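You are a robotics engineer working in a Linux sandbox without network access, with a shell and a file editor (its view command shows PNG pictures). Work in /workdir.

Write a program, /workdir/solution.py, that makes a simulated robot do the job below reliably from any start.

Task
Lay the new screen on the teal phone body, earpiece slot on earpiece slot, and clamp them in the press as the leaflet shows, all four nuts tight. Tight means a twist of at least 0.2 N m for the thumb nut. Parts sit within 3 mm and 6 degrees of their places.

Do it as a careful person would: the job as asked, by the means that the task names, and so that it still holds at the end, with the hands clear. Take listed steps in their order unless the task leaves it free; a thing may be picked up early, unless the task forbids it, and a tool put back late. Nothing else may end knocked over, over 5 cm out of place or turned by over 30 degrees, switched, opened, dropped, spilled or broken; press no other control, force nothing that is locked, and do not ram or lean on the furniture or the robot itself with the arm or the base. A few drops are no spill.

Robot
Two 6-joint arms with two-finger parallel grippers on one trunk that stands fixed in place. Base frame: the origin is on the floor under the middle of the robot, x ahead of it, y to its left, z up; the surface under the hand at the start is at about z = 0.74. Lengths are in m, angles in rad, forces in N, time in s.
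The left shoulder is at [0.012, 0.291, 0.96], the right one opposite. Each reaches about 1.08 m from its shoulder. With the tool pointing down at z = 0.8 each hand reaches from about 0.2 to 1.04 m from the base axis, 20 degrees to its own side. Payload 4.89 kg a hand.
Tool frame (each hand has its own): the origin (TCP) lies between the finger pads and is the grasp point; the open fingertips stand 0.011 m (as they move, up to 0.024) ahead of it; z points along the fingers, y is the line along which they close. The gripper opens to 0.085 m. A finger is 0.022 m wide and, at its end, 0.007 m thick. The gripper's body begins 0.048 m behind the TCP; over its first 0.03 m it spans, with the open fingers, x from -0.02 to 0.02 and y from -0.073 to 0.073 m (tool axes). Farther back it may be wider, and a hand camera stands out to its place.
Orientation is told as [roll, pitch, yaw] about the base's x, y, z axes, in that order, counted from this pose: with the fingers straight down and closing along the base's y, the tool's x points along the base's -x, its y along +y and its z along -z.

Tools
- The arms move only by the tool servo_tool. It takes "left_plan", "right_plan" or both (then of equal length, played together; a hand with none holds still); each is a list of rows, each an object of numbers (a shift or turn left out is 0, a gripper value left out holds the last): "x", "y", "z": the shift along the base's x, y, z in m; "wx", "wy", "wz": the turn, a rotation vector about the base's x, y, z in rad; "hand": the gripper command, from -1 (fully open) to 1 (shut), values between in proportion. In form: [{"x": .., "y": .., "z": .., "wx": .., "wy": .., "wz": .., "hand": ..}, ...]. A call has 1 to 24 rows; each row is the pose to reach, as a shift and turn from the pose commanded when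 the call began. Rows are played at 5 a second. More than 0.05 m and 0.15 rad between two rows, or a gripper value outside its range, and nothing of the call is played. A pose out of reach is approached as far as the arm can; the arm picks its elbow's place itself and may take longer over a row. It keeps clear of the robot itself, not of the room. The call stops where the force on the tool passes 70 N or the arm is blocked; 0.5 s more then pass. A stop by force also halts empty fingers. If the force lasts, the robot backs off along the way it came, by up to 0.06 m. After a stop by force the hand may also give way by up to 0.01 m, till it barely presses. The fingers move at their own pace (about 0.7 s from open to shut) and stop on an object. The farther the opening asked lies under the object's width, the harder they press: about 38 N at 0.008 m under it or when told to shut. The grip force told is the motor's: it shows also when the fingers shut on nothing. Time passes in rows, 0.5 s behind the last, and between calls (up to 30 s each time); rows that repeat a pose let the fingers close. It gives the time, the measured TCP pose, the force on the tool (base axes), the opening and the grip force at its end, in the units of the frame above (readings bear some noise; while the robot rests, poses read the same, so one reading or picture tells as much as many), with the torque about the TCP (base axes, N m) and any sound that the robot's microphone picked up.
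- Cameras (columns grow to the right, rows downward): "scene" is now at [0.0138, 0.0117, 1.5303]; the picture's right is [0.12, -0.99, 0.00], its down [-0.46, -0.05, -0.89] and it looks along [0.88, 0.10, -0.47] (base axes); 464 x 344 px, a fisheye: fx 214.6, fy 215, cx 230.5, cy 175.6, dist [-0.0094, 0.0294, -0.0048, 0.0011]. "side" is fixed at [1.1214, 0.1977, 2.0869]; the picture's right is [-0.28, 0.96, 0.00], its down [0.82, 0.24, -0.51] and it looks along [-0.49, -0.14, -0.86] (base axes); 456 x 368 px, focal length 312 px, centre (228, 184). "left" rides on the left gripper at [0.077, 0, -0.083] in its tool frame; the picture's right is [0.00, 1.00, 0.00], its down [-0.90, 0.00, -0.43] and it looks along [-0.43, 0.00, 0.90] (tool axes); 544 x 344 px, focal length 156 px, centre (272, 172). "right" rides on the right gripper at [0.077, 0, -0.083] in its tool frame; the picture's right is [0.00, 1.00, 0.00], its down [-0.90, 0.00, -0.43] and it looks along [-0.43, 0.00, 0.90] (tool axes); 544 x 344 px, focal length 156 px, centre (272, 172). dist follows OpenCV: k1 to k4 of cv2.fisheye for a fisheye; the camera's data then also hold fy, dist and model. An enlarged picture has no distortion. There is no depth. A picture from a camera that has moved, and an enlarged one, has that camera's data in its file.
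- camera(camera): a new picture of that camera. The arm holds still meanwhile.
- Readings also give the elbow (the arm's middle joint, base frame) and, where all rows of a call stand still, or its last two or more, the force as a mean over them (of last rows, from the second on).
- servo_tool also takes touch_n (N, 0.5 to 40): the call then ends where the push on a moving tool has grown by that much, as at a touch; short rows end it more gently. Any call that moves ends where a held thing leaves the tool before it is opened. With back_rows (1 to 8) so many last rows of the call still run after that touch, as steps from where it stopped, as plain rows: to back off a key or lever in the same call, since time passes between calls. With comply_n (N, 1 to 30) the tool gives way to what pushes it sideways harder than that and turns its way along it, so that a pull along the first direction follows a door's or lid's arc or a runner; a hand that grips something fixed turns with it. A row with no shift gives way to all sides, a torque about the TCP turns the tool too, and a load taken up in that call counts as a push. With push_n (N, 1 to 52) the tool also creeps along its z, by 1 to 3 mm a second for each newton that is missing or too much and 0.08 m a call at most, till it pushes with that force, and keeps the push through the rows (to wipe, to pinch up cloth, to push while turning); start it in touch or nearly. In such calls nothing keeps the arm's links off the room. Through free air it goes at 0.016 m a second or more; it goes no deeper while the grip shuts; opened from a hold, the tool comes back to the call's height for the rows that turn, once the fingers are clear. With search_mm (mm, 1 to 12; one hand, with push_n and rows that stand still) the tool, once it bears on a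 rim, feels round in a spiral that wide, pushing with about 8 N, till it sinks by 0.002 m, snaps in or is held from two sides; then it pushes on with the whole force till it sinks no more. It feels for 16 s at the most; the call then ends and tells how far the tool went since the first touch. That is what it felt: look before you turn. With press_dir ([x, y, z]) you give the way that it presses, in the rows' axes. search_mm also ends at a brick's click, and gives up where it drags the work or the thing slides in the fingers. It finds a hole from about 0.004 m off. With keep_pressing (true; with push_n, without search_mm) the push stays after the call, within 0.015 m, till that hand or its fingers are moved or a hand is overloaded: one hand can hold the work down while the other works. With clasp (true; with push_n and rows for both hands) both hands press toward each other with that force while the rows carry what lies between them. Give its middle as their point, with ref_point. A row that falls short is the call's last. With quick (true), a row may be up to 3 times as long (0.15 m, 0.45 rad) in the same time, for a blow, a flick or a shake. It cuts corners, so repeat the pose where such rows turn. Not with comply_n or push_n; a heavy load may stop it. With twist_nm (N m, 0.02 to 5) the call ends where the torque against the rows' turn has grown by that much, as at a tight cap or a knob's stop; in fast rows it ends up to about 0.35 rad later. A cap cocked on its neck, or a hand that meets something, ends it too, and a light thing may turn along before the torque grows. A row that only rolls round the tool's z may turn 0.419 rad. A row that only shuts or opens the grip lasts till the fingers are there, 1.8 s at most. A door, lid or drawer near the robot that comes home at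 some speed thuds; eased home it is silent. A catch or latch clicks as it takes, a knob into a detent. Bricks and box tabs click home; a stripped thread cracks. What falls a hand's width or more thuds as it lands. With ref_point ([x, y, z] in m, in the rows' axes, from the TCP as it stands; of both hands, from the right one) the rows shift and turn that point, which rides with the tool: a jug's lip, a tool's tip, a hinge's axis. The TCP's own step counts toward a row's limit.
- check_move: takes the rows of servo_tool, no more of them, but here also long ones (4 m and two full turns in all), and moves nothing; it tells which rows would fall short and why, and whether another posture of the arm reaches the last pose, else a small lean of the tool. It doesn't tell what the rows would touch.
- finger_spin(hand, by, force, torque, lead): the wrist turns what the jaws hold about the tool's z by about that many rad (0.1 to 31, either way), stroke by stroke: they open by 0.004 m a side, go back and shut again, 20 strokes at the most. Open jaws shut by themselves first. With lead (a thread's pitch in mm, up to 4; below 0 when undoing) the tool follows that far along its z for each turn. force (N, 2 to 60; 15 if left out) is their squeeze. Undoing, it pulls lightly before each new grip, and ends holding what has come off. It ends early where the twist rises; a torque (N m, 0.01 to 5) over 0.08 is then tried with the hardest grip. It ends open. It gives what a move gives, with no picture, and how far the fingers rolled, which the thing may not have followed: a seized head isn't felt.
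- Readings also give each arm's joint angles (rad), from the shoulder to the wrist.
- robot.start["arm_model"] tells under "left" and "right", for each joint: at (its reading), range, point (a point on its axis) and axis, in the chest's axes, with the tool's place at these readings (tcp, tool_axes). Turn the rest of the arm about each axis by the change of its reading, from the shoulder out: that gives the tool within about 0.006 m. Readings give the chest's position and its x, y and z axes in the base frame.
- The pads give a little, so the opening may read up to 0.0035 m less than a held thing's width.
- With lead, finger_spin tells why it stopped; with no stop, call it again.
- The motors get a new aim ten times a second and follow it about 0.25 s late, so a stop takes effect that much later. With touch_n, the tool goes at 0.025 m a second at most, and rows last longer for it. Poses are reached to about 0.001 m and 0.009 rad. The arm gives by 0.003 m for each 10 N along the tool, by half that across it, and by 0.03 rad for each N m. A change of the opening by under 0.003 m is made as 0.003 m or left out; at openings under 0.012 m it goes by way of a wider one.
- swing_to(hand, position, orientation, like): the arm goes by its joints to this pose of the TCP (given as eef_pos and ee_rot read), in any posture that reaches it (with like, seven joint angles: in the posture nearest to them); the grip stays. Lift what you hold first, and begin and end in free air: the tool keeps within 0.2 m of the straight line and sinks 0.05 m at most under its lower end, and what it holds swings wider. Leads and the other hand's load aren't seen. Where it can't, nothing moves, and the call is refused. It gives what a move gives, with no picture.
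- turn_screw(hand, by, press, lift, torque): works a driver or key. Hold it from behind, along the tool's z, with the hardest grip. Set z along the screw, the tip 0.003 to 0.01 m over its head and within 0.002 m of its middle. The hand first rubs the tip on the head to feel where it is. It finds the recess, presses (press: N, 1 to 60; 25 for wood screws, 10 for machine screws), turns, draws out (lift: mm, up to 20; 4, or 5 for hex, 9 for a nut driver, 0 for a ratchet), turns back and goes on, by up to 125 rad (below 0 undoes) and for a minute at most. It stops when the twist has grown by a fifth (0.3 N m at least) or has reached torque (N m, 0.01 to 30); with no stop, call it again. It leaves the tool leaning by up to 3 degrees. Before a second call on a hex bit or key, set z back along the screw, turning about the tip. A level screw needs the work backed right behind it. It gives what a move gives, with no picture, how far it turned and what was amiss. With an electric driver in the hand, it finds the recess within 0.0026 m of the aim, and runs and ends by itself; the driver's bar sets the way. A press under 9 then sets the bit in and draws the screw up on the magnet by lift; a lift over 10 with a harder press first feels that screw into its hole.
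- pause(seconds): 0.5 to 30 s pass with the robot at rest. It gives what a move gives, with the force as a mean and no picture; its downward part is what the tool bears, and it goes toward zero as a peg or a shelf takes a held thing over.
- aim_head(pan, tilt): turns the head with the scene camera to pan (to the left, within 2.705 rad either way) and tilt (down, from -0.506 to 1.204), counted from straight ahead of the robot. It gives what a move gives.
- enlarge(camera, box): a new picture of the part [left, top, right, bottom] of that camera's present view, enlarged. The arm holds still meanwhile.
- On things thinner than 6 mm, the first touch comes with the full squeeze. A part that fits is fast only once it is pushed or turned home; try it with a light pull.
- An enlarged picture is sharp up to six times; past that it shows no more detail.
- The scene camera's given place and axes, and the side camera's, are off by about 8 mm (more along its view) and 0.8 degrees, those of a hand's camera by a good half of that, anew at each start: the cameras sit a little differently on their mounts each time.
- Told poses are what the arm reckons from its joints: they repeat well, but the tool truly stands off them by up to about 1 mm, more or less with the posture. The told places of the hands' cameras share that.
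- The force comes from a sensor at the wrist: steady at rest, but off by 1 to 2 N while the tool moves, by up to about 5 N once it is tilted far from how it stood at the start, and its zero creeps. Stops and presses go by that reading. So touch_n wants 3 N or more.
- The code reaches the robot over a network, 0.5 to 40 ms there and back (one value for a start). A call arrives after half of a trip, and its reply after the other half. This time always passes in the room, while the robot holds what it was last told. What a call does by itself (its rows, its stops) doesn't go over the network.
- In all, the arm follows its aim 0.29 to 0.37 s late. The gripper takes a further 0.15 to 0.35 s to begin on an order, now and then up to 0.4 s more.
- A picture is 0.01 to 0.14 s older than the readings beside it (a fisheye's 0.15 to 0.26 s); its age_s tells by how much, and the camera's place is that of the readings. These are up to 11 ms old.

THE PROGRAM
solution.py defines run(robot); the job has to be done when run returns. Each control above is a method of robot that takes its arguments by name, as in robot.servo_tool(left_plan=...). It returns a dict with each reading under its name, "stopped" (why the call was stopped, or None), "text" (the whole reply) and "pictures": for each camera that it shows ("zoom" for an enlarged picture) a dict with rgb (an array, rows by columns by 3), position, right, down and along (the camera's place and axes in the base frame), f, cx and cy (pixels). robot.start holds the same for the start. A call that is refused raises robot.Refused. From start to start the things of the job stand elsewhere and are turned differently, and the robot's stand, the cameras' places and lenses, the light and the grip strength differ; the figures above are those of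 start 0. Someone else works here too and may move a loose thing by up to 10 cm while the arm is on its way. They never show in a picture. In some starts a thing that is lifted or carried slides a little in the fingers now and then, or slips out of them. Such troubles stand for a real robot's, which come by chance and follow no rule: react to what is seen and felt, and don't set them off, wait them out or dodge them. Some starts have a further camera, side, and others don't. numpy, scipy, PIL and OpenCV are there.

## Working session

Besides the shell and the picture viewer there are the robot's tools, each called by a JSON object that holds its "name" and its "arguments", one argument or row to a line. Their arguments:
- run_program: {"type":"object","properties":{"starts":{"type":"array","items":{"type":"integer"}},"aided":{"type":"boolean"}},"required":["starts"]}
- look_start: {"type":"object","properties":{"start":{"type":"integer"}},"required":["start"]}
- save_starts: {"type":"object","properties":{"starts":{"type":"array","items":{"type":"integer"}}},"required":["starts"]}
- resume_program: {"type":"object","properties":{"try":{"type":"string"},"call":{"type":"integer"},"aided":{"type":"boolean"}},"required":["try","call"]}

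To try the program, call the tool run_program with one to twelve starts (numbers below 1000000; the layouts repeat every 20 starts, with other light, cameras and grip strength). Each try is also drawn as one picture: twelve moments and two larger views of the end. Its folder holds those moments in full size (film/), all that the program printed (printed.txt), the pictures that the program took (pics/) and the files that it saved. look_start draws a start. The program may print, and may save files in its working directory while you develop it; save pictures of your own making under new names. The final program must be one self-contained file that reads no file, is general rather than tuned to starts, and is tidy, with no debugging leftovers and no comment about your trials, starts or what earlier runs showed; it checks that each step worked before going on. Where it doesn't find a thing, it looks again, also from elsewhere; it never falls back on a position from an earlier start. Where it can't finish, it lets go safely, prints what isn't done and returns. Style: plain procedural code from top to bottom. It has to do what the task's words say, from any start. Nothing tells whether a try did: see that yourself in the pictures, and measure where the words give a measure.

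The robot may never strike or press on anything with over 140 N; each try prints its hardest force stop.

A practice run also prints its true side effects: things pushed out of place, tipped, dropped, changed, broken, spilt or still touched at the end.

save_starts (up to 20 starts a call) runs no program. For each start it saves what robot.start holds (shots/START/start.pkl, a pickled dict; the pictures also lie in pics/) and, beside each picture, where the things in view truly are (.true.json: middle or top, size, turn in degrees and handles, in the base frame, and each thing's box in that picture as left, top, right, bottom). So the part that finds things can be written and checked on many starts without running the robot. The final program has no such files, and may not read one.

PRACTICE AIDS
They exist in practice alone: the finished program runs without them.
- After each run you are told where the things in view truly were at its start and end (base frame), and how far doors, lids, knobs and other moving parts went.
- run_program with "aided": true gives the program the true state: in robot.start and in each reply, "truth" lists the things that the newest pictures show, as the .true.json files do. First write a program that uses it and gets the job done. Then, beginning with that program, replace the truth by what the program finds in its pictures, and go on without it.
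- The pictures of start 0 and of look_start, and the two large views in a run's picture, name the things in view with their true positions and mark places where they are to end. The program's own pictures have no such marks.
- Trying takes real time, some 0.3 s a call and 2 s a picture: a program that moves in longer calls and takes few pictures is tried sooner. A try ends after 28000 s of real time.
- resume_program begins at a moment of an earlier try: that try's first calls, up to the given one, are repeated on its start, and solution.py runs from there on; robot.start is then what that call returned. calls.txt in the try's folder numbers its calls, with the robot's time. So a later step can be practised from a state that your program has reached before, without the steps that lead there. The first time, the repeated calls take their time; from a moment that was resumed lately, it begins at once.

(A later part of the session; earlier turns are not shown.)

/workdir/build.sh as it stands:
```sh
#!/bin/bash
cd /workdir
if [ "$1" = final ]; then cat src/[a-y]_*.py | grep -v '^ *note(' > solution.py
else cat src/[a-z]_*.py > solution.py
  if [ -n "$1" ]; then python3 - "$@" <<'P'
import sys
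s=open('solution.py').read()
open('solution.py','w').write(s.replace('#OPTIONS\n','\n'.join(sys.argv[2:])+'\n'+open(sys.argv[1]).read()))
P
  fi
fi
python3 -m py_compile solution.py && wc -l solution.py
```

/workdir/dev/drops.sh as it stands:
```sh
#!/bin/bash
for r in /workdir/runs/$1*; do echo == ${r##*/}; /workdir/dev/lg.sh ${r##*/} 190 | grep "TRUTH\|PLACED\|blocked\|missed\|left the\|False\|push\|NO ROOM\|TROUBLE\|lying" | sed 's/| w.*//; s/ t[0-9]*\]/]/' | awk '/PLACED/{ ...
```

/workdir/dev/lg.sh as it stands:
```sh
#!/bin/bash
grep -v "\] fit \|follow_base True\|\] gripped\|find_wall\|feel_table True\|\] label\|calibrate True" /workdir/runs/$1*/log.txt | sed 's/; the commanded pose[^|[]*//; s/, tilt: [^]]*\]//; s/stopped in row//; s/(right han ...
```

```bash
cd /workdir && dev/drops.sh 025 60 | cut -c1-200
```

```text
== 025_start100
[58]+bed [82]+body [118]+screen [150]+pad [173]+plate 
[180] missed sleeve 
[186] locate sleeve False 0.0 [0. 0. 0.] [959.2 -87.5 739.8] vs truth [28.2 67.5  0.3] tilt 0 
[220] TRUTH [([0.713, -0.121, 0.751], -161.0, 0), ([0.656, -0.13, 0.751], -125.0, 0), ([0.679, -0.252, 0.751], 78.0, 0), ([0.829, 0.023, 0.767], -84.0, 0)] 
[244]+sleeve 
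[256] TRUTH [([0.899, -0.217, 0.765], -149.0, 0), ([0.656, -0.13, 0.751], -125.0, 0), ([0.678, -0.251, 0.751], 60.0, 0), ([0.829, 0.023, 0.767], -84.0, 0)] 
[279]+sleeve 
[291] TRUTH [([0.899, -0.217, 0.765], -149.0, 0), ([0.757, -0.181, 0.747], -170.0, 90), ([0.801, -0.149, 0.765], 78.0, 0), ([0.829, 0.023, 0.767], -84.0, 0)] 
[297] locate sleeve False 0.2669 [  3.  79. 175.] [ 829.7 -227.9  811.2] vs truth [-80.5  -9.3  48.3] tilt 0 
[343]+sleeve 
[355] TRUTH [([0.899, -0.217, 0.765], -149.0, 0), ([0.812, -0.229, 0.765], -62.0, 180), ([0.801, -0.149, 0.765], 78.0, 0), ([0.831, 0.013, 0.767], -76.0, 0)] 
[361] locate sleeve False 0.1717 [-28.  56. -35.] [ 841.1 -141.   807.9] vs truth [50.1  7.5 48.6] tilt 0 
[396]+sleeve [401]+plate 
[426] TRUTH [([0.79, -0.095, 0.744], -88.0, 180), ([0.717, -0.416, 0.744], 7.0, 0)] 
[432] locate bar False 0.0 [ 53. -25.  18.] [ 828.6 -169.7  751.3] vs truth [ 38.6 -78.    9.5] tilt 180 
[473]+bar 
[485] TRUTH [([0.856, -0.223, 0.781], -83.0, 180), ([0.795, -0.278, 0.749], 59.0, 90)] 
[491] locate bar False 0.0 [19. 31. 27.] [ 818.5 -192.7  744.3] vs truth [-35.2  30.1 -33.4] tilt 180 
[505] locate bar False 0.1316 [ 24.  -1. 167.] [ 793.1 -285.   753.6] vs truth [-1.5 -5.4  8.3] tilt 90 
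[520] locate bar False 0.0 [-80.   1.   7.] [ 846.1 -222.3  777.5] vs truth [-10.3   4.6  -2.8] tilt 180 
[535] locate bar False 0.5798 [-88.   1.   7.] [ 862.2 -221.8  786.2] vs truth [5.8 5.2 5.3] tilt 180 
[550] locate bar False 0.0 [87.  5.  7.] [ 860.8 -253.9  757.7] vs truth [  5.4 -34.9 -23.1] tilt 180 
[564] locate bar False 0.3396 [30.  0. -0.] [850.6 131.8 737.2] vs truth [ -5.4 352.8 -40.3] tilt 180 
[578] NO ROOM bar 
[582] locate bar False 0.0 [45.  2. -2.] [ 914.4 -642.7  694.7] vs truth [ 119.4 -367.6  -51.4] tilt 90 
[592] TROUBLE test limit 

== 025_start101
[56]+bed [80]+body [104]+screen [126]+pad [149]+plate 
[161] TRUTH [([0.576, 0.017, 0.751], 122.0, 0), ([0.616, -0.387, 0.751], 171.0, 0), ([0.63, -0.127, 0.747], 38.0, 90), ([0.853, -0.281, 0.751], -28.0, 0)] 
[168] blocked 0.0177 
[206]+sleeve 
[231] TRUTH [([0.576, 0.017, 0.751], 122.0, 0), ([0.616, -0.387, 0.751], 171.0, 0), ([0.662, 0.01, 0.767], 156.0, 0), ([0.763, -0.226, 0.765], -25.0, 0)] 
[258]+sleeve 
[270] TRUTH [([0.576, 0.017, 0.751], 122.0, 0), ([0.616, -0.387, 0.751], 161.0, 0), ([0.685, -0.137, 0.765], -66.0, 0), ([0.763, -0.226, 0.765], -25.0, 0)] 
[294]+sleeve 
[306] TRUTH [([0.575, 0.018, 0.751], 125.0, 0), ([0.676, -0.216, 0.765], 142.0, 0), ([0.685, -0.137, 0.765], -66.0, 0), ([0.763, -0.226, 0.765], -25.0, 0)] 
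[328]+sleeve [333]+plate [369]+bar 
[394] TRUTH [([0.662, 0.009, 0.76], 173.0, 0), ([0.719, -0.221, 0.781], -97.0, 0)] 
[399] locate bar False 0.0 [  15.    7. -131.] [692.  -46.2 744.8] vs truth [ 28.9 -54.9 -11.4] tilt 0 
[431]+bar [453]+nut 
[465] TRUTH [([0.583, -0.09, 0.747], -2.0, 0), ([0.67, -0.254, 0.761], -150.0, 0), ([0.764, -0.226, 0.797], -79.0, 0), ([0.592, -0.264, 0.747], -4.0, 0)] 
[471] locate nut False 0.0 [ 8. 83. -8.] [ 664.6 -176.3  766. ] vs truth [ 1.3 75.7  5.8] tilt 0 
[503] locate nut False 0.0 [  1.  30. 180.] [ 692.3 -137.   778.1] vs truth [52.8 25.2 37.2] tilt 0 
[536]+nut [557]+nut 
[569] TRUTH [([0.668, -0.085, 0.747], -88.0, 180), ([0.685, -0.137, 0.797], 171.0, 0), ([0.763, -0.227, 0.797], -79.0, 0), ([0.675, -0.216, 0.797], 111.0, 0)] 
[575] locate nut False 0.0 [  -0.   84. -120.] [ 777.9 -141.6  757.3] vs truth [ 11.5  79.3 -39. ] tilt 0 
[603] push [ -0. -40. -36.] [ 0.0727 -0.053 ] 
[614] blocked 0.0023 
[651]+nut 
== 025_start104
[56]+bed 
[68] STOP servo_tool  6 : the held thing left the tool[0.8904, -0.2927, 0.8336] 
[75]+body [109]+screen [132]+pad [154]+plate 
[166] TRUTH [([0.728, -0.392, 0.751], 14.0, 0), ([0.749, -0.309, 0.751], -89.0, 0), ([0.692, -0.21, 0.751], -150.0, 0), ([0.731, -0.431, 0.751], -13.0, 0)] 
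[197]+sleeve [220]+sleeve 
[235] TRUTH [([0.855, -0.245, 0.765], 15.0, 0), ([0.925, -0.342, 0.765], -100.0, 0), ([0.692, -0.21, 0.751], -150.0, 0), ([0.731, -0.431, 0.751], -37.0, 0)] 
[259]+sleeve 
[271] TRUTH [([0.855, -0.245, 0.765], 15.0, 0), ([0.925, -0.342, 0.765], -100.0, 0), ([0.87, -0.249, 0.788], 179.0, 4), ([0.838, -0.324, 0.765], -42.0, 0)] 
[277] locate sleeve False 0.0 [0. 0. 0.] [ 939.3 -263.9  748.9] vs truth [ 69.3 -14.9 -27.6] tilt 4 
[292] locate sleeve False 0.0 [ 7. 82. -4.] [ 872.  -233.6  773. ] vs truth [ 13.1  13.2 -13.4] tilt 4 
[306] locate sleeve False 0.2588 [-35.  90. 145.] [674.2  57.7 745.7] vs truth [-192.3  302.6  -19.2] tilt 0 
[320] locate sleeve False 0.0 [  6.  87. -36.] [1078.  -320.6  760.1] vs truth [161.4  13.5  -4.4] tilt 0 
[334] locate sleeve False 0.0 [0. 0. 0.] [1068.6   62.2  739.5] vs truth [198.6 311.2 -37. ] tilt 4 
[348] locate sleeve False 0.3462 [  2.  78. -89.] [1012.1 -199.2  782.9] vs truth [141.8  38.6  -2.7] tilt 4 
[362] locate sleeve False 0.3118 [-8. 47. -1.] [1053.3 -289.9  743.9] vs truth [136.7  53.6 -13.4] tilt 0 
[376] locate sleeve False 0.4103 [10. 41. -0.] [1036.8 -195.3  745.1] vs truth [174.3  51.7 -34.4] tilt 4 
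[386] TROUBLE test limit 

== 025_start107
[57]+bed 
[66] STOP servo_tool  4 : the held thing left the tool[0.7339, 0.021, 0.8401] 
[79] STOP servo_tool  6 : the held thing left the tool[0.6429, 0.0308, 0.8347] 
[121]+body [145]+screen [168]+pad [192]+plate [213]+sleeve 
[225] TRUTH [([0.658, -0.278, 0.751], -78.0, 0), ([0.797, -0.207, 0.765], -162.0, 0), ([0.589, -0.305, 0.751], 46.0, 0), ([0.87, -0.399, 0.751], 129.0, 0)] 
[251]+sleeve 
[263] TRUTH [([0.706, -0.13, 0.765], -48.0, 0), ([0.797, -0.207, 0.765], -162.0, 0), ([0.708, -0.21, 0.765], 56.0, 0), ([0.87, -0.399, 0.751], 129.0, 0)] 
[269]+sleeve [292]+sleeve [297]+plate 
[309] TRUTH [([0.568, -0.419, 0.744], 11.0, 0), ([0.643, -0.435, 0.744], -177.0, 0)] 
[335]+bar 
[347] TRUTH [([0.567, -0.419, 0.744], 12.0, 0), ([0.753, -0.208, 0.781], 92.0, 0)] 
[381]+bar 
[393] TRUTH [([0.56, 0.043, 0.747], -30.0, 0), ([0.552, -0.062, 0.747], -10.0, 0), ([0.531, -0.31, 0.747], 156.0, 0), ([0.573, -0.254, 0.747], -24.0, 0)] 
[418]+nut 
[430] TRUTH [([0.56, 0.043, 0.747], -30.0, 0), ([0.552, -0.061, 0.747], -2.0, 0), ([0.531, -0.31, 0.747], 156.0, 0), ([0.796, -0.206, 0.797], -170.0, 0)] 
[454] locate nut False 0.0 [ 23.  28. 177.] [ 710.2 -135.1  779.6] vs truth [51.3 70.8 38.3] tilt 180 
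[468] locate nut False 0.0 [0. 0. 0.] [ 655.4 -202.8  734.6] vs truth [-0.6  0.2 -5.4] tilt 180 
[526]+nut 
[538] TRUTH [([0.56, 0.043, 0.747], -30.0, 0), ([0.705, -0.13, 0.797], -80.0, 0), ([0.572, -0.305, 0.747], 163.0, 180), ([0.796, -0.206, 0.797], -170.0, 0)] 
[543] locate nut False 0.0 [0. 0. 0.] [ 652.9 -240.6  748.1] vs truth [80.9 64.4  8.1] tilt 180 
[601]+nut 
[614] TRUTH [([0.559, 0.042, 0.747], -23.0, 0), ([0.704, -0.13, 0.797], -80.0, 0), ([0.707, -0.21, 0.797], 145.0, 0), ([0.795, -0.206, 0.797], -170.0, 0)] 
[636]+nut 
== 025_start108
[55]+bed [78]+body [102]+screen [125]+pad [150]+plate 
[162] TRUTH [([0.695, 0.136, 0.751], -3.0, 0), ([0.825, -0.054, 0.751], 179.0, 0), ([0.597, -0.262, 0.751], -96.0, 0), ([0.594, -0.149, 0.751], -107.0, 0)] 
[189]+sleeve [213]+sleeve 
[225] TRUTH [([0.695, 0.136, 0.751], -3.0, 0), ([0.692, -0.119, 0.765], -27.0, 0), ([0.681, -0.199, 0.765], -102.0, 0), ([0.769, -0.209, 0.765], -116.0, 0)] 
[231]+sleeve 
[243] TRUTH [([0.694, 0.135, 0.751], 15.0, 0), ([0.692, -0.119, 0.765], -27.0, 0), ([0.681, -0.199, 0.765], -102.0, 0), ([0.769, -0.209, 0.765], -116.0, 0)] 
[266]+sleeve [271]+plate [296]+bar 
[320] TRUTH [([0.628, -0.007, 0.752], -179.0, 180), ([0.724, -0.203, 0.781], 83.0, 0)] 
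[325] push [ 0. 24. 91.] [-0.0015  0.06  ] 
[354]+bar [377]+nut 
[389] TRUTH [([0.572, -0.197, 0.747], -96.0, 0), ([0.517, -0.3, 0.747], 97.0, 0), ([0.768, -0.21, 0.797], 16.0, 0), ([0.495, 0.012, 0.747], 123.0, 0)] 
[422]+nut [455]+nut 
[468] TRUTH [([0.69, -0.119, 0.797], 53.0, 0), ([0.68, -0.199, 0.798], -74.0, 0), ([0.767, -0.21, 0.797], 16.0, 0), ([0.67, -0.077, 0.75], 127.0, 42)] 
[474] locate nut False 0.0 [ 3. 76. 87.] [ 773.3 -140.9  766.5] vs truth [  6.9  75.9 -28.9] tilt 0 
[488] NO ROOM nut 
[492] NO ROOM nut 
[496] NO ROOM nut 
[500] NO ROOM nut 
[504] NO ROOM nut 
[508] NO ROOM nut 
[512] NO ROOM nut 
[512] TROUBLE test limit 

== 025_start114
[56]+bed [79]+body [101]+screen [123]+pad [146]+plate 
[158] TRUTH [([0.875, -0.216, 0.751], -79.0, 0), ([0.614, -0.373, 0.751], 73.0, 0), ([0.859, -0.38, 0.751], 10.0, 0), ([0.568, -0.241, 0.751], 147.0, 0)] 
[181]+sleeve 
[193] TRUTH [([0.614, -0.373, 0.751], 73.0, 0), ([0.789, -0.312, 0.783], 53.0, 90), ([0.568, -0.241, 0.751], 147.0, 0)] 
[199] locate sleeve False 0.4458 [ 1. 70.  6.] [ 714.7 -269.   834.2] vs truth [-63.5  43.9  55.1] tilt 90 
[232]+sleeve [255]+sleeve 
[259] locate sleeve False 0.3042 [-1. 83. 91.] [ 915.1 -314.1  776. ] vs truth [125.6   9.3  -5.6] tilt 90 
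[273] locate sleeve False 0.0 [0. 0. 0.] [497.7  69.  738. ] vs truth [-223.3  318.   -15.5] tilt 0 
[287] locate sleeve False 0.2155 [17. 38. 29.] [955.3  61.6 751.9] vs truth [241.9 311.   -4.5] tilt 0 
[301] locate sleeve False 0.0 [  -8.   89. -113.] [710.7  66.5 742. ] vs truth [-13.2 304.4 -22.7] tilt 0 
[315] locate sleeve False 0.4482 [ -1.  76. -35.] [ 933.  -298.5  787.5] vs truth [153.3   7.3   7.3] tilt 90 
[329] locate sleeve False 0.1573 [ 5. 60.  1.] [ 772.9 -235.1  791.5] vs truth [61.9 13.1 32.2] tilt 0 
[343] locate sleeve False 0.3724 [ 31.  87. 127.] [ 966.5 -478.6  754.4] vs truth [ 176.3 -155.2  -28.1] tilt 90 
[357] locate sleeve False 0.0 [ -15.   89. -105.] [497.8 -56.  749.1] vs truth [-223.2  181.5  -15.7] tilt 0 
[367] TROUBLE test limit 
```

```bash
cd /workdir && cp -r src src_v3 && ./build.sh
```

```text
1667 solution.py
```

{"name": "run_program", "arguments": {
  "starts": [200,201,202,203,204,205,206,207,208,209]
}}

```text
start 200: the program ran to its end; ended at 1533 s after 630 calls; force stops 0; side effects: none; picture: runs/026_start200/film.png
truly, at the start (base frame, m): press base middle [0.85, -0.184, 0.766], turned -82.0 degrees; silicone bed middle [0.74, 0.017, 0.758], turned -86.0 degrees; bare phone body middle [0.83, 0.024, 0.76], turned -86.0 degrees; new screen middle [0.92, 0.031, 0.757], turned -86.0 degrees; soft pad middle [0.81, -0.38, 0.758], turned -93.0 degrees; pressure plate middle [0.9, -0.385, 0.759], turned -93.0 degrees; clamp bar middle [0.656, -0.36, 0.744], turned 170.0 degrees; clamp bar middle [0.716, -0.417, 0.744], turned 7.0 degrees; stop sleeve middle [0.713, -0.121, 0.751], turned -172.0 degrees; stop sleeve middle [0.656, -0.131, 0.751], turned -125.0 degrees; stop sleeve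 middle [0.679, -0.252, 0.751], turned 78.0 degrees; thumb nut middle [0.653, -0.033, 0.747], turned -108.0 degrees; thumb nut middle [0.998, -0.22, 0.747], turned 161.0 degrees; thumb nut middle [0.699, -0.168, 0.747], turned -17.0 degrees; thumb nut middle [0.736, -0.244, 0.747], turned -5.0 degrees; slim plug middle [0.658, 0.158, 0.743], turned 90.0 degrees
truly, at the end (base frame, m): press base middle [0.849, -0.184, 0.766], turned -83.0 degrees; silicone bed middle [0.85, -0.184, 0.756], turned 97.0 degrees; bare phone body middle [0.85, -0.184, 0.762], turned -83.0 degrees; new screen middle [0.85, -0.184, 0.765], turned -83.0 degrees; soft pad middle [0.849, -0.183, 0.768], turned -83.0 degrees; pressure plate middle [0.849, -0.184, 0.773], turned -83.0 degrees; clamp bar middle [0.855, -0.223, 0.781], turned 97.0 degrees; clamp bar middle [0.845, -0.144, 0.781], turned -83.0 degrees; stop sleeve middle [0.899, -0.218, 0.765], turned -162.0 degrees; stop sleeve middle [0.811, -0.229, 0.765], turned -113.0 degrees; stop sleeve middle [0.801, -0.149, 0.765], turned 80.0 degrees; stop sleeve middle [0.888, -0.138, 0.765], turned -107.0 degrees; thumb nut middle [0.888, -0.139, 0.792], turned -157.0 degrees; thumb nut middle [0.81, -0.229, 0.792], turned 52.0 degrees; thumb nut middle [0.801, -0.149, 0.792], turned 51.0 degrees; thumb nut middle [0.898, -0.218, 0.792], turned -22.0 degrees
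Done: the screen is clamped and all four nuts are tight.

start 201: the program ran to its end; ended at 1407 s after 563 calls; force stops 0; side effects: none; picture: runs/026_start201/film.png
truly, at the start (base frame, m): press base middle [0.724, -0.181, 0.766], turned -97.0 degrees; silicone bed middle [0.66, 0.009, 0.758], turned -93.0 degrees; bare phone body middle [0.75, 0.004, 0.76], turned -93.0 degrees; new screen middle [0.84, -0.001, 0.757], turned -93.0 degrees; soft pad middle [0.759, -0.409, 0.758], turned -93.0 degrees; pressure plate middle [0.849, -0.414, 0.759], turned -93.0 degrees; clamp bar middle [0.679, -0.463, 0.744], turned -3.0 degrees; clamp bar middle [0.557, -0.367, 0.744], turned 13.0 degrees; stop sleeve middle [0.576, 0.017, 0.751], turned 122.0 degrees; stop sleeve middle [0.616, -0.387, 0.751], turned 171.0 degrees; stop sleeve middle [0.625, -0.109, 0.751], turned -7.0 degrees; stop sleeve middle [0.853, -0.281, 0.751], turned -28.0 degrees; thumb nut middle [0.583, -0.09, 0.747], turned -2.0 degrees; thumb nut middle [0.661, -0.32, 0.747], turned -177.0 degrees; thumb nut middle [0.604, -0.151, 0.747], turned 74.0 degrees; thumb nut middle [0.592, -0.264, 0.747], turned -4.0 degrees
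truly, at the end (base frame, m): press base middle [0.723, -0.181, 0.766], turned -97.0 degrees; silicone bed middle [0.723, -0.181, 0.756], turned -97.0 degrees; bare phone body middle [0.723, -0.181, 0.762], turned -97.0 degrees; new screen middle [0.723, -0.181, 0.765], turned -97.0 degrees; soft pad middle [0.723, -0.181, 0.768], turned -97.0 degrees; pressure plate middle [0.723, -0.181, 0.773], turned -97.0 degrees; clamp bar middle [0.728, -0.141, 0.781], turned 83.0 degrees; clamp bar middle [0.717, -0.22, 0.781], turned 83.0 degrees; stop sleeve middle [0.771, -0.147, 0.765], turned 86.0 degrees; stop sleeve middle [0.674, -0.215, 0.765], turned 161.0 degrees; stop sleeve middle [0.762, -0.225, 0.765], turned -39.0 degrees; stop sleeve middle [0.683, -0.136, 0.765], turned 157.0 degrees; thumb nut middle [0.771, -0.146, 0.792], turned -39.0 degrees; thumb nut middle [0.684, -0.136, 0.792], turned -121.0 degrees; thumb nut middle [0.762, -0.226, 0.792], turned 37.0 degrees; thumb nut middle [0.674, -0.215, 0.792], turned -145.0 degrees
Done: the screen is clamped and all four nuts are tight.

start 202: the program ran to its end; ended at 1373 s after 507 calls; force stops 0; side effects: none; picture: runs/026_start202/film.png
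truly, at the start (base frame, m): press base middle [0.661, -0.184, 0.766], turned -89.0 degrees; silicone bed middle [0.562, 0.029, 0.758], turned -92.0 degrees; bare phone body middle [0.652, 0.026, 0.76], turned -92.0 degrees; new screen middle [0.742, 0.024, 0.757], turned -92.0 degrees; soft pad middle [0.648, -0.404, 0.758], turned -90.0 degrees; pressure plate middle [0.738, -0.404, 0.759], turned -90.0 degrees; clamp bar middle [0.57, -0.408, 0.744], turned 0.0 degrees; clamp bar middle [0.49, -0.411, 0.744], turned -2.0 degrees; stop sleeve middle [0.567, -0.324, 0.751], turned -179.0 degrees; stop sleeve middle [0.493, -0.002, 0.751], turned -34.0 degrees; stop sleeve middle [0.475, -0.316, 0.751], turned 122.0 degrees; stop sleeve middle [0.445, 0.012, 0.751], turned 171.0 degrees; thumb nut middle [0.763, -0.175, 0.747], turned -85.0 degrees; thumb nut middle [0.556, -0.241, 0.747], turned -7.0 degrees; thumb nut middle [0.438, -0.224, 0.747], turned 45.0 degrees; thumb nut middle [0.531, -0.17, 0.747], turned -99.0 degrees
truly, at the end (base frame, m): press base middle [0.659, -0.185, 0.766], turned -90.0 degrees; silicone bed middle [0.658, -0.186, 0.756], turned -90.0 degrees; bare phone body middle [0.658, -0.185, 0.762], turned -90.0 degrees; new screen middle [0.658, -0.185, 0.766], turned -91.0 degrees; soft pad middle [0.658, -0.186, 0.769], turned 91.0 degrees; pressure plate middle [0.659, -0.185, 0.774], turned 91.0 degrees; clamp bar middle [0.659, -0.225, 0.781], turned 90.0 degrees; clamp bar middle [0.659, -0.146, 0.781], turned 90.0 degrees; stop sleeve middle [0.703, -0.224, 0.765], turned -178.0 degrees; stop sleeve middle [0.615, -0.225, 0.765], turned -29.0 degrees; stop sleeve middle [0.615, -0.146, 0.765], turned 113.0 degrees;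 stop sleeve middle [0.703, -0.145, 0.765], turned 146.0 degrees; thumb nut middle [0.703, -0.225, 0.792], turned -111.0 degrees; thumb nut middle [0.614, -0.145, 0.792], turned 46.0 degrees; thumb nut middle [0.702, -0.145, 0.792], turned 14.0 degrees; thumb nut middle [0.615, -0.225, 0.792], turned 87.0 degrees
Done: the screen is clamped and all four nuts are tight.

start 203: the program ran to its end; ended at 1500 s after 576 calls; force stops 0; side effects: none; picture: runs/026_start203/film.png
truly, at the start (base frame, m): press base middle [0.803, -0.284, 0.766], turned 177.0 degrees; silicone bed middle [0.615, -0.077, 0.758], turned -92.0 degrees; bare phone body middle [0.705, -0.08, 0.76], turned -92.0 degrees; new screen middle [0.795, -0.082, 0.757], turned -92.0 degrees; soft pad middle [0.71, -0.475, 0.758], turned -90.0 degrees; pressure plate middle [0.8, -0.475, 0.759], turned -90.0 degrees; clamp bar middle [0.615, -0.637, 0.744], turned -80.0 degrees; clamp bar middle [0.625, -0.503, 0.744], turned 166.0 degrees; stop sleeve middle [0.876, -0.104, 0.751], turned 146.0 degrees; stop sleeve middle [0.639, -0.357, 0.751], turned -5.0 degrees; stop sleeve middle [0.884, -0.448, 0.751], turned 0.0 degrees; stop sleeve middle [0.641, -0.195, 0.751], turned -57.0 degrees; thumb nut middle [0.627, -0.307, 0.747], turned -104.0 degrees; thumb nut middle [0.541, -0.216, 0.747], turned 27.0 degrees; thumb nut middle [0.562, -0.341, 0.747], turned -71.0 degrees; thumb nut middle [0.539, -0.058, 0.747], turned -51.0 degrees
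truly, at the end (base frame, m): press base middle [0.801, -0.283, 0.766], turned 177.0 degrees; silicone bed middle [0.801, -0.283, 0.756], turned 177.0 degrees; bare phone body middle [0.801, -0.283, 0.762], turned 177.0 degrees; new screen middle [0.801, -0.283, 0.765], turned 177.0 degrees; soft pad middle [0.801, -0.283, 0.768], turned -3.0 degrees; pressure plate middle [0.802, -0.283, 0.773], turned -3.0 degrees; clamp bar middle [0.841, -0.286, 0.781], turned -3.0 degrees; clamp bar middle [0.761, -0.282, 0.781], turned -3.0 degrees; stop sleeve middle [0.84, -0.329, 0.765], turned 59.0 degrees; stop sleeve middle [0.759, -0.325, 0.765], turned -102.0 degrees; stop sleeve middle [0.844, -0.241, 0.765], turned 85.0 degrees; stop sleeve middle [0.764, -0.237, 0.765], turned 24.0 degrees; thumb nut middle [0.759, -0.325, 0.792], turned 167.0 degrees; thumb nut middle [0.764, -0.237, 0.792], turned 57.0 degrees; thumb nut middle [0.844, -0.241, 0.792], turned 136.0 degrees; thumb nut middle [0.839, -0.329, 0.792], turned -104.0 degrees
Done: the screen is clamped and all four nuts are tight.

start 204: the program ran to its end; ended at 1519 s after 620 calls; force stops 0; side effects: none; picture: runs/026_start204/film.png
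truly, at the start (base frame, m): press base middle [0.89, -0.294, 0.766], turned -101.0 degrees; silicone bed middle [0.762, -0.054, 0.758], turned -100.0 degrees; bare phone body middle [0.85, -0.07, 0.76], turned -100.0 degrees; new screen middle [0.939, -0.086, 0.757], turned -100.0 degrees; soft pad middle [0.835, -0.486, 0.758], turned -118.0 degrees; pressure plate middle [0.914, -0.529, 0.759], turned -118.0 degrees; clamp bar middle [0.68, -0.467, 0.744], turned -6.0 degrees; clamp bar middle [0.637, -0.455, 0.744], turned 2.0 degrees; stop sleeve middle [0.728, -0.392, 0.751], turned 14.0 degrees; stop sleeve middle [0.749, -0.309, 0.751], turned -90.0 degrees; stop sleeve middle [0.692, -0.21, 0.751], turned -150.0 degrees; stop sleeve middle [0.731, -0.431, 0.751], turned -13.0 degrees; thumb nut middle [0.769, -0.254, 0.747], turned 76.0 degrees; thumb nut middle [0.665, -0.106, 0.747], turned 55.0 degrees; thumb nut middle [0.672, -0.287, 0.747], turned 80.0 degrees; thumb nut middle [0.682, -0.6, 0.747], turned -64.0 degrees
truly, at the end (base frame, m): press base middle [0.889, -0.293, 0.766], turned -102.0 degrees; silicone bed middle [0.889, -0.293, 0.756], turned -102.0 degrees; bare phone body middle [0.889, -0.294, 0.762], turned -101.0 degrees; new screen middle [0.889, -0.294, 0.765], turned -102.0 degrees; soft pad middle [0.889, -0.294, 0.768], turned -102.0 degrees; pressure plate middle [0.889, -0.293, 0.773], turned -101.0 degrees; clamp bar middle [0.896, -0.254, 0.781], turned -102.0 degrees; clamp bar middle [0.882, -0.332, 0.781], turned 78.0 degrees; stop sleeve middle [0.854, -0.245, 0.765], turned 12.0 degrees; stop sleeve middle [0.925, -0.341, 0.765], turned -56.0 degrees; stop sleeve middle [0.94, -0.263, 0.765], turned -176.0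 degrees; stop sleeve middle [0.838, -0.324, 0.765], turned -35.0 degrees; thumb nut middle [0.924, -0.341, 0.792], turned 39.0 degrees; thumb nut middle [0.838, -0.323, 0.792], turned -104.0 degrees; thumb nut middle [0.854, -0.245, 0.792], turned 123.0 degrees; thumb nut middle [0.94, -0.263, 0.792], turned 2.0 degrees
Done: the screen is clamped and all four nuts are tight.

start 205: the program ran to its end; ended at 1418 s after 540 calls; force stops 0; side effects: none; picture: runs/026_start205/film.png
truly, at the start (base frame, m): press base middle [0.711, -0.278, 0.766], turned -97.0 degrees; silicone bed middle [0.563, -0.091, 0.758], turned -87.0 degrees; bare phone body middle [0.652, -0.087, 0.76], turned -87.0 degrees; new screen middle [0.742, -0.082, 0.757], turned -87.0 degrees; soft pad middle [0.677, -0.484, 0.758], turned -97.0 degrees; pressure plate middle [0.767, -0.496, 0.759], turned -97.0 degrees; clamp bar middle [0.525, -0.444, 0.744], turned 53.0 degrees; clamp bar middle [0.544, -0.6, 0.744], turned 44.0 degrees; stop sleeve middle [0.513, -0.345, 0.751], turned -122.0 degrees; stop sleeve middle [0.477, -0.163, 0.751], turned 69.0 degrees; stop sleeve middle [0.618, -0.197, 0.751], turned -79.0 degrees; thumb nut middle [0.844, -0.158, 0.747], turned -45.0 degrees; thumb nut middle [0.497, -0.282, 0.747], turned 39.0 degrees; thumb nut middle [0.593, -0.291, 0.747], turned 119.0 degrees; thumb nut middle [0.485, -0.034, 0.747], turned -102.0 degrees; slim plug middle [0.558, 0.058, 0.743], turned 90.0 degrees
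truly, at the end (base frame, m): press base middle [0.71, -0.278, 0.766], turned -97.0 degrees; silicone bed middle [0.71, -0.279, 0.756], turned 83.0 degrees; bare phone body middle [0.71, -0.278, 0.762], turned -97.0 degrees; new screen middle [0.71, -0.278, 0.765], turned -97.0 degrees; soft pad middle [0.71, -0.279, 0.768], turned -97.0 degrees; pressure plate middle [0.709, -0.278, 0.773], turned 83.0 degrees; clamp bar middle [0.704, -0.318, 0.781], turned 83.0 degrees; clamp bar middle [0.714, -0.238, 0.781], turned -97.0 degrees; stop sleeve middle [0.661, -0.313, 0.765], turned -122.0 degrees; stop sleeve middle [0.759, -0.244, 0.765], turned 29.0 degrees; stop sleeve middle [0.749, -0.323, 0.765], turned -83.0 degrees; thumb nut middle [0.671, -0.233, 0.792], turned 13.0 degrees; thumb nut middle [0.661, -0.313, 0.792], turned -144.0 degrees; thumb nut middle [0.748, -0.323, 0.792], turned 83.0 degrees; thumb nut middle [0.758, -0.244, 0.792], turned -125.0 degrees; screen press leaflet middle [0.994, -0.277, 0.873], turned -86.0 degrees
Done: the screen is clamped and all four nuts are tight.

start 206: the program ran to its end; ended at 1426 s after 549 calls; force stops 0; side effects: none; picture: runs/026_start206/film.png
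truly, at the start (base frame, m): press base middle [0.627, -0.181, 0.766], turned -97.0 degrees; silicone bed middle [0.52, 0.015, 0.758], turned -90.0 degrees; bare phone body middle [0.61, 0.015, 0.76], turned -90.0 degrees; new screen middle [0.7, 0.015, 0.757], turned -90.0 degrees; soft pad middle [0.62, -0.399, 0.758], turned -72.0 degrees; pressure plate middle [0.705, -0.371, 0.759], turned -72.0 degrees; clamp bar middle [0.465, -0.398, 0.744], turned -20.0 degrees; clamp bar middle [0.525, -0.343, 0.744], turned -2.0 degrees; stop sleeve middle [0.477, -0.295, 0.751], turned 53.0 degrees; stop sleeve middle [0.531, -0.158, 0.751], turned -51.0 degrees; stop sleeve middle [0.767, 0.012, 0.751], turned 22.0 degrees; stop sleeve middle [0.527, -0.223, 0.751], turned 119.0 degrees; thumb nut middle [0.487, -0.159, 0.747], turned 112.0 degrees; thumb nut middle [0.728, -0.205, 0.747], turned 102.0 degrees; thumb nut middle [0.434, -0.093, 0.747], turned 78.0 degrees; thumb nut middle [0.445, 0.051, 0.747], turned -162.0 degrees
truly, at the end (base frame, m): press base middle [0.625, -0.181, 0.766], turned -97.0 degrees; silicone bed middle [0.625, -0.181, 0.756], turned -97.0 degrees; bare phone body middle [0.625, -0.18, 0.762], turned -97.0 degrees; new screen middle [0.625, -0.18, 0.765], turned -97.0 degrees; soft pad middle [0.625, -0.181, 0.768], turned 83.0 degrees; pressure plate middle [0.626, -0.181, 0.773], turned -97.0 degrees; clamp bar middle [0.629, -0.141, 0.781], turned -97.0 degrees; clamp bar middle [0.62, -0.221, 0.781], turned 84.0 degrees; stop sleeve middle [0.577, -0.215, 0.765], turned 54.0 degrees; stop sleeve middle [0.664, -0.225, 0.765], turned -64.0 degrees; stop sleeve middle [0.674, -0.147, 0.765], turned 18.0 degrees; stop sleeve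 middle [0.586, -0.137, 0.765], turned -65.0 degrees; thumb nut middle [0.586, -0.136, 0.792], turned 136.0 degrees; thumb nut middle [0.664, -0.226, 0.792], turned 71.0 degrees; thumb nut middle [0.577, -0.215, 0.792], turned -156.0 degrees; thumb nut middle [0.674, -0.146, 0.792], turned 168.0 degrees
Done: the screen is clamped and all four nuts are tight.

start 207: the program ran to its end; ended at 1400 s after 533 calls; force stops 0; side effects: none; picture: runs/026_start207/film.png
truly, at the start (base frame, m): press base middle [0.752, -0.168, 0.766], turned -89.0 degrees; silicone bed middle [0.645, 0.028, 0.758], turned -95.0 degrees; bare phone body middle [0.735, 0.02, 0.76], turned -95.0 degrees; new screen middle [0.824, 0.013, 0.757], turned -95.0 degrees; soft pad middle [0.713, -0.379, 0.758], turned -90.0 degrees; pressure plate middle [0.803, -0.379, 0.759], turned -90.0 degrees; clamp bar middle [0.568, -0.419, 0.744], turned 11.0 degrees; clamp bar middle [0.644, -0.44, 0.744], turned -177.0 degrees; stop sleeve middle [0.658, -0.277, 0.751], turned -76.0 degrees; stop sleeve middle [0.883, -0.211, 0.751], turned -151.0 degrees; stop sleeve middle [0.59, -0.305, 0.751], turned 46.0 degrees; stop sleeve middle [0.87, -0.398, 0.751], turned 129.0 degrees; thumb nut middle [0.565, 0.043, 0.747], turned -38.0 degrees; thumb nut middle [0.552, -0.061, 0.747], turned -10.0 degrees; thumb nut middle [0.531, -0.31, 0.747], turned 156.0 degrees; thumb nut middle [0.573, -0.204, 0.747], turned -19.0 degrees
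truly, at the end (base frame, m): press base middle [0.75, -0.168, 0.766], turned -88.0 degrees; silicone bed middle [0.75, -0.169, 0.756], turned -88.0 degrees; bare phone body middle [0.75, -0.169, 0.762], turned -88.0 degrees; new screen middle [0.75, -0.168, 0.765], turned -88.0 degrees; soft pad middle [0.75, -0.169, 0.768], turned 92.0 degrees; pressure plate middle [0.75, -0.168, 0.773], turned 92.0 degrees; clamp bar middle [0.749, -0.128, 0.781], turned -89.0 degrees; clamp bar middle [0.751, -0.208, 0.781], turned 92.0 degrees; stop sleeve middle [0.706, -0.13, 0.765], turned -47.0 degrees; stop sleeve middle [0.795, -0.207, 0.765], turned -163.0 degrees; stop sleeve middle [0.708, -0.21, 0.765], turned 48.0 degrees; stop sleeve middle [0.794, -0.127, 0.765], turned 126.0 degrees; thumb nut middle [0.793, -0.127, 0.792], turned -92.0 degrees; thumb nut middle [0.705, -0.13, 0.792], turned 27.0 degrees; thumb nut middle [0.707, -0.21, 0.792], turned 43.0 degrees; thumb nut middle [0.795, -0.207, 0.792], turned -46.0 degrees
Done: the screen is clamped and all four nuts are tight.

start 208: the program ran to its end; ended at 1387 s after 541 calls; force stops 0; side effects: none; picture: runs/026_start208/film.png
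truly, at the start (base frame, m): press base middle [0.73, -0.164, 0.766], turned -97.0 degrees; silicone bed middle [0.57, 0.015, 0.758], turned -90.0 degrees; bare phone body middle [0.66, 0.015, 0.76], turned -90.0 degrees; new screen middle [0.75, 0.015, 0.757], turned -90.0 degrees; soft pad middle [0.659, -0.387, 0.758], turned -91.0 degrees; pressure plate middle [0.749, -0.388, 0.759], turned -91.0 degrees; clamp bar middle [0.556, -0.492, 0.744], turned -40.0 degrees; clamp bar middle [0.83, -0.36, 0.744], turned -3.0 degrees; stop sleeve middle [0.695, 0.136, 0.751], turned -3.0 degrees; stop sleeve middle [0.597, -0.262, 0.751], turned -96.0 degrees; stop sleeve middle [0.594, -0.148, 0.751], turned -98.0 degrees; thumb nut middle [0.571, -0.197, 0.747], turned -106.0 degrees; thumb nut middle [0.517, -0.3, 0.747], turned 97.0 degrees; thumb nut middle [0.613, -0.094, 0.747], turned -158.0 degrees; thumb nut middle [0.495, 0.012, 0.747], turned 123.0 degrees; slim plug middle [0.608, 0.158, 0.743], turned 90.0 degrees
truly, at the end (base frame, m): press base middle [0.728, -0.164, 0.766], turned -98.0 degrees; silicone bed middle [0.728, -0.165, 0.756], turned -98.0 degrees; bare phone body middle [0.729, -0.164, 0.762], turned -97.0 degrees; new screen middle [0.729, -0.165, 0.765], turned -97.0 degrees; soft pad middle [0.728, -0.164, 0.768], turned 82.0 degrees; pressure plate middle [0.729, -0.164, 0.773], turned 82.0 degrees; clamp bar middle [0.733, -0.125, 0.781], turned -98.0 degrees; clamp bar middle [0.723, -0.204, 0.781], turned 82.0 degrees; stop sleeve middle [0.777, -0.131, 0.765], turned -32.0 degrees; stop sleeve middle [0.68, -0.199, 0.765], turned -107.0 degrees; stop sleeve middle [0.767, -0.21, 0.765], turned -109.0 degrees; thumb nut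 middle [0.69, -0.119, 0.792], turned -52.0 degrees; thumb nut middle [0.679, -0.198, 0.792], turned -11.0 degrees; thumb nut middle [0.767, -0.21, 0.792], turned 140.0 degrees; thumb nut middle [0.777, -0.131, 0.792], turned 94.0 degrees; screen press leaflet middle [0.995, -0.21, 0.873], turned -101.0 degrees
Done: the screen is clamped and all four nuts are tight.

start 209: the program ran to its end; ended at 1534 s after 912 calls; force stops 0; side effects: none; picture: runs/026_start209/film.png
truly, at the start (base frame, m): press base middle [0.746, -0.17, 0.766], turned -88.0 degrees; silicone bed middle [0.618, 0.032, 0.758], turned -89.0 degrees; bare phone body middle [0.708, 0.034, 0.76], turned -89.0 degrees; new screen middle [0.798, 0.035, 0.757], turned -89.0 degrees; soft pad middle [0.745, -0.416, 0.758], turned -68.0 degrees; pressure plate middle [0.829, -0.382, 0.759], turned -68.0 degrees; clamp bar middle [0.562, -0.406, 0.744], turned 1.0 degrees; clamp bar middle [0.61, -0.398, 0.744], turned 6.0 degrees; stop sleeve middle [0.836, -0.076, 0.751], turned -56.0 degrees; stop sleeve middle [0.558, -0.246, 0.751], turned 74.0 degrees; stop sleeve middle [0.653, -0.344, 0.751], turned 116.0 degrees; stop sleeve middle [0.54, 0.06, 0.751], turned 164.0 degrees; thumb nut middle [0.628, -0.241, 0.747], turned 143.0 degrees; thumb nut middle [0.608, -0.155, 0.747], turned -102.0 degrees; thumb nut middle [0.883, -0.135, 0.747], turned 96.0 degrees; thumb nut middle [0.532, -0.319, 0.747], turned -122.0 degrees
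truly, at the end (base frame, m): press base middle [0.745, -0.17, 0.766], turned -88.0 degrees; silicone bed middle [0.745, -0.17, 0.756], turned -88.0 degrees; bare phone body middle [0.745, -0.17, 0.762], turned -88.0 degrees; new screen middle [0.746, -0.17, 0.765], turned -88.0 degrees; soft pad middle [0.746, -0.17, 0.768], turned -87.0 degrees; pressure plate middle [0.745, -0.169, 0.773], turned 92.0 degrees; clamp bar middle [0.562, -0.406, 0.744], turned 1.0 degrees; clamp bar middle [0.61, -0.398, 0.744], turned 6.0 degrees; stop sleeve middle [0.792, -0.208, 0.765], turned -68.0 degrees; stop sleeve middle [0.564, -0.24, 0.747], turned 158.0 degrees; stop sleeve middle [0.7, -0.131, 0.765], turned 110.0 degrees; stop sleeve middle [0.703, -0.212, 0.765], turned 134.0 degrees; thumb nut middle [0.628, -0.241, 0.747], turned 143.0 degrees; thumb nut middle [0.608, -0.155, 0.747], turned -102.0 degrees; thumb nut middle [0.883, -0.135, 0.747], turned 96.0 degrees; thumb nut middle [0.532, -0.319, 0.747], turned -122.0 degrees
Not done: the sleeve is not in its place. Still to be fitted: sleeve, bar, nut.
```

```bash
cd /workdir; dev/lg.sh 026_start209 200 | awk '/PLACED plate/{p=1} p' | grep -v "slide" | head -90
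```

```text
[165 t251] PLACED plate | w 0.0851 g 0.1
[169 t258] locate sleeve False 0.0 [0. 0. 0.] [836.7 -75.9 736.3]  | w 0.0851 g 0.0
[179 t268] survey bar610,-399 bar562,-407 nut607,-155 nut627,-241 nut531,-319 nut882,-133 sle653,-344 sle557,-247 sle539,59 sle836,-77 | w 0.0851 g 0.1
[183 t280] locate sleeve True 0.7132 [0. 0. 0.] [836.3 -76.1 738.2]  | w 0.0851 g 0.0
[183 t280] plan sleeve [0. 0. 0.] [ 0.7918 -0.2077  0.7539] [0. 0. 2.] 0 | w 0.0851 g 0.0
[188 t296] lifted sleeve | w 0.0156 g 17.8
[193 t302] put sleeve -0.0005 | w 0.0147 g 28.7
[200 t308] locate sleeve True 0.8189 [0. 0. 0.] [ 792.7 -207.9  751.9]  | w 0.0847 g 0.1
[200 t308] PLACED sleeve | w 0.0847 g 0.1
[204 t318] locate sleeve False 0.0 [0. 0. 0.] [ 653.3 -343.3  736.5]  | w 0.0847 g 0.1
[214 t327] survey bar608,-397 bar562,-407 nut607,-154 nut627,-240 nut531,-319 nut883,-135 sle556,-246 sle537,60 sle654,-343 | w 0.0847 g 0.1
[218 t338] locate sleeve False 0.0 [0. 0. 0.] [ 653.6 -343.9  735.4]  | w 0.0847 g 0.1
[228 t348] survey bar608,-397 bar560,-407 nut628,-241 nut608,-154 nut530,-319 nut883,-136 sle555,-246 sle537,60 sle653,-344 | w 0.0847 g 0.1
[232 t359] locate sleeve True 0.9844 [0. 0. 0.] [ 653.2 -344.1  738.9]  | w 0.0847 g 0.1
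[232 t359] plan sleeve [0. 0. 0.] [ 0.7002 -0.1304  0.7539] [0. 0. 2.] 0 | w 0.0847 g 0.1
[237 t368] lifted sleeve | w 0.0147 g 20.0
[243 t375] put sleeve -0.0002 | w 0.0147 g 20.2
[250 t381] locate sleeve False 0.0 [0. 0. 0.] [ 701.2 -129.8  750. ]  | w 0.0847 g 0.0
[260 t395] survey bar608,-398 bar562,-406 nut627,-241 nut607,-155 nut531,-319 nut882,-134 sle557,-247 sle538,60 sle703,155 | w 0.0847 g 0.1
[264 t406] locate sleeve False 0.0 [0. 0. 0.] [ 558.6 -246.3  736.6]  | w 0.0847 g 0.1
[274 t415] survey bar610,-398 bar562,-406 nut608,-155 nut628,-241 nut531,-319 nut883,-135 sle538,60 sle556,-246 sle673,-111 | w 0.0847 g 0.0
[278 t426] locate sleeve False 0.0 [-2. 87. 92.] [ 667.9 -121.6  805.2]  | w 0.0847 g 0.0
[288 t437] survey bar608,-398 bar560,-408 nut627,-241 nut607,-155 nut882,-135 nut530,-319 sle537,60 sle556,-247 sle964,-326 | w 0.0847 g 0.1
[292 t449] locate sleeve True 1.0 [0. 0. 0.] [ 557.  -246.7  739.6]  | w 0.0847 g 0.1
[292 t449] plan sleeve [0. 0. 0.] [ 0.7    -0.1295  0.7539] [0. 0. 2.] 0 | w 0.0847 g 0.1
[297 t459] lifted sleeve | w 0.0152 g 28.8
[304 t465] put sleeve 0.0108 | w 0.0152 g 28.9
[305 t473] STOP servo_tool  3 : SANK[0.6998, -0.132, 0.8125] | w 0.0147 g 28.4
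[305 t473] search 0.0101  3 : SANK| w 0.0147 g 28.4
[311 t478] put sleeve 0.013 | w 0.0147 g 28.7
[312 t486] STOP servo_tool  3 : SANK[0.7004, -0.1318, 0.8113] | w 0.0147 g 28.6
[312 t486] search 0.0089  3 : SANK| w 0.0147 g 28.6
[319 t491] put sleeve 0.0245 | w 0.0147 g 28.9
[320 t495] STOP servo_tool  3 : SANK[0.6988, -0.1308, 0.8113] | w 0.0147 g 28.9
[320 t495] search 0.0089  3 : SANK| w 0.0147 g 28.9
[328 t501] put sleeve 0.0249 | w 0.0147 g 28.8
[329 t506] STOP servo_tool  3 : SANK[0.699, -0.131, 0.8111] | w 0.0147 g 28.9
[329 t506] search 0.0087  3 : SANK| w 0.0147 g 28.9
[335 t511] put sleeve 0.0126 | w 0.0147 g 28.8
[336 t520] STOP servo_tool  3 : SANK[0.7002, -0.1299, 0.8114] | w 0.0147 g 29.1
[336 t520] search 0.009  3 : SANK| w 0.0147 g 29.1
[346 t536] locate sleeve True 1.0 [0. 0. 0.] [ 556.4 -246.3  738.1]  | w 0.0847 g 0.0
[346 t536] plan sleeve [0. 0. 0.] [ 0.6999 -0.1312  0.7539] [0. 0. 2.] 0 | w 0.0847 g 0.0
[351 t545] lifted sleeve | w 0.0147 g 29.1
[358 t552] put sleeve 0.0137 | w 0.0147 g 28.6
[359 t559] STOP servo_tool  3 : SANK[0.7008, -0.1326, 0.8128] | w 0.0147 g 28.8
[359 t559] search 0.0104  3 : SANK| w 0.0147 g 28.8
[365 t564] put sleeve 0.0102 | w 0.0147 g 29.0
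[366 t570] STOP servo_tool  3 : SANK[0.7015, -0.1309, 0.8126] | w 0.0147 g 28.6
[366 t570] search 0.0102  3 : SANK| w 0.0147 g 28.6
[372 t575] put sleeve 0.0103 | w 0.0147 g 28.8
[373 t582] STOP servo_tool  3 : SANK[0.7012, -0.1304, 0.8127] | w 0.0147 g 29.2
[373 t582] search 0.0103  3 : SANK| w 0.0147 g 29.2
[381 t590] put sleeve 0.0103 | w 0.0147 g 28.6
[382 t602] STOP servo_tool  3 : SANK[0.6998, -0.1328, 0.8127] | w 0.0147 g 28.6
[382 t602] search 0.0103  3 : SANK| w 0.0147 g 28.6
[390 t609] put sleeve 0.0101 | w 0.0147 g 29.3
[391 t616] STOP servo_tool  3 : SANK[0.699, -0.1325, 0.8125] | w 0.0147 g 28.7
[391 t616] search 0.0101  3 : SANK| w 0.0147 g 28.7
[401 t631] locate sleeve True 0.9917 [0. 0. 0.] [ 556.3 -245.6  738. ]  | w 0.0845 g 0.0
[401 t631] plan sleeve [0. 0. 0.] [ 0.6994 -0.1315  0.7539] [0. 0. 3.] 0 | w 0.0845 g 0.0
[406 t640] lifted sleeve | w 0.0147 g 20.1
[412 t646] put sleeve 0.0106 | w 0.0147 g 20.0
[413 t653] STOP servo_tool  3 : SANK[0.698, -0.1321, 0.8132] | w 0.0147 g 20.1
[413 t653] search 0.0108  3 : SANK| w 0.0147 g 20.1
[419 t658] put sleeve 0.0107 | w 0.0147 g 20.1
[420 t665] STOP servo_tool  3 : SANK[0.6996, -0.1306, 0.8128] | w 0.0147 g 20.0
[420 t665] search 0.0104  3 : SANK| w 0.0147 g 20.0
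[426 t670] put sleeve 0.0105 | w 0.0147 g 20.0
[427 t676] STOP servo_tool  3 : SANK[0.6985, -0.1328, 0.8131] | w 0.0147 g 20.1
[427 t676] search 0.0107  3 : SANK| w 0.0147 g 20.1
[433 t682] put sleeve 0.0106 | w 0.0147 g 20.1
[434 t688] STOP servo_tool  3 : SANK[0.6984, -0.1326, 0.8128] | w 0.0147 g 20.1
[434 t688] search 0.0104  3 : SANK| w 0.0147 g 20.1
[440 t694] put sleeve 0.0106 | w 0.0147 g 20.2
[441 t700] STOP servo_tool  3 : SANK[0.6988, -0.1328, 0.8128] | w 0.0147 g 20.0
[441 t700] search 0.0104  3 : SANK| w 0.0147 g 20.0
[451 t715] locate sleeve True 0.9917 [0. 0. 0.] [ 556.  -244.9  737.3]  | w 0.0847 g 0.0
[451 t715] plan sleeve [0. 0. 0.] [ 0.6993 -0.1317  0.7539] [0. 0. 3.] 0 | w 0.0847 g 0.0
[456 t725] lifted sleeve | w 0.0147 g 28.8
[463 t731] put sleeve 0.0236 | w 0.0147 g 28.5
[464 t737] STOP servo_tool  3 : SANK[0.6994, -0.1309, 0.8102] | w 0.0147 g 28.8
[464 t737] search 0.0078  3 : SANK| w 0.0147 g 28.8
[472 t743] put sleeve 0.0233 | w 0.0147 g 28.1
[473 t748] STOP servo_tool  3 : SANK[0.6992, -0.131, 0.81] | w 0.0147 g 29.1
[473 t748] search 0.0076  3 : SANK| w 0.0147 g 29.1
[479 t753] put sleeve 0.0233 | w 0.0147 g 28.5
[480 t758] STOP servo_tool  3 : SANK[0.6992, -0.1317, 0.81] | w 0.0147 g 29.0
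[480 t758] search 0.0076  3 : SANK| w 0.0147 g 29.0
[487 t764] put sleeve 0.0236 | w 0.0147 g 28.7
```

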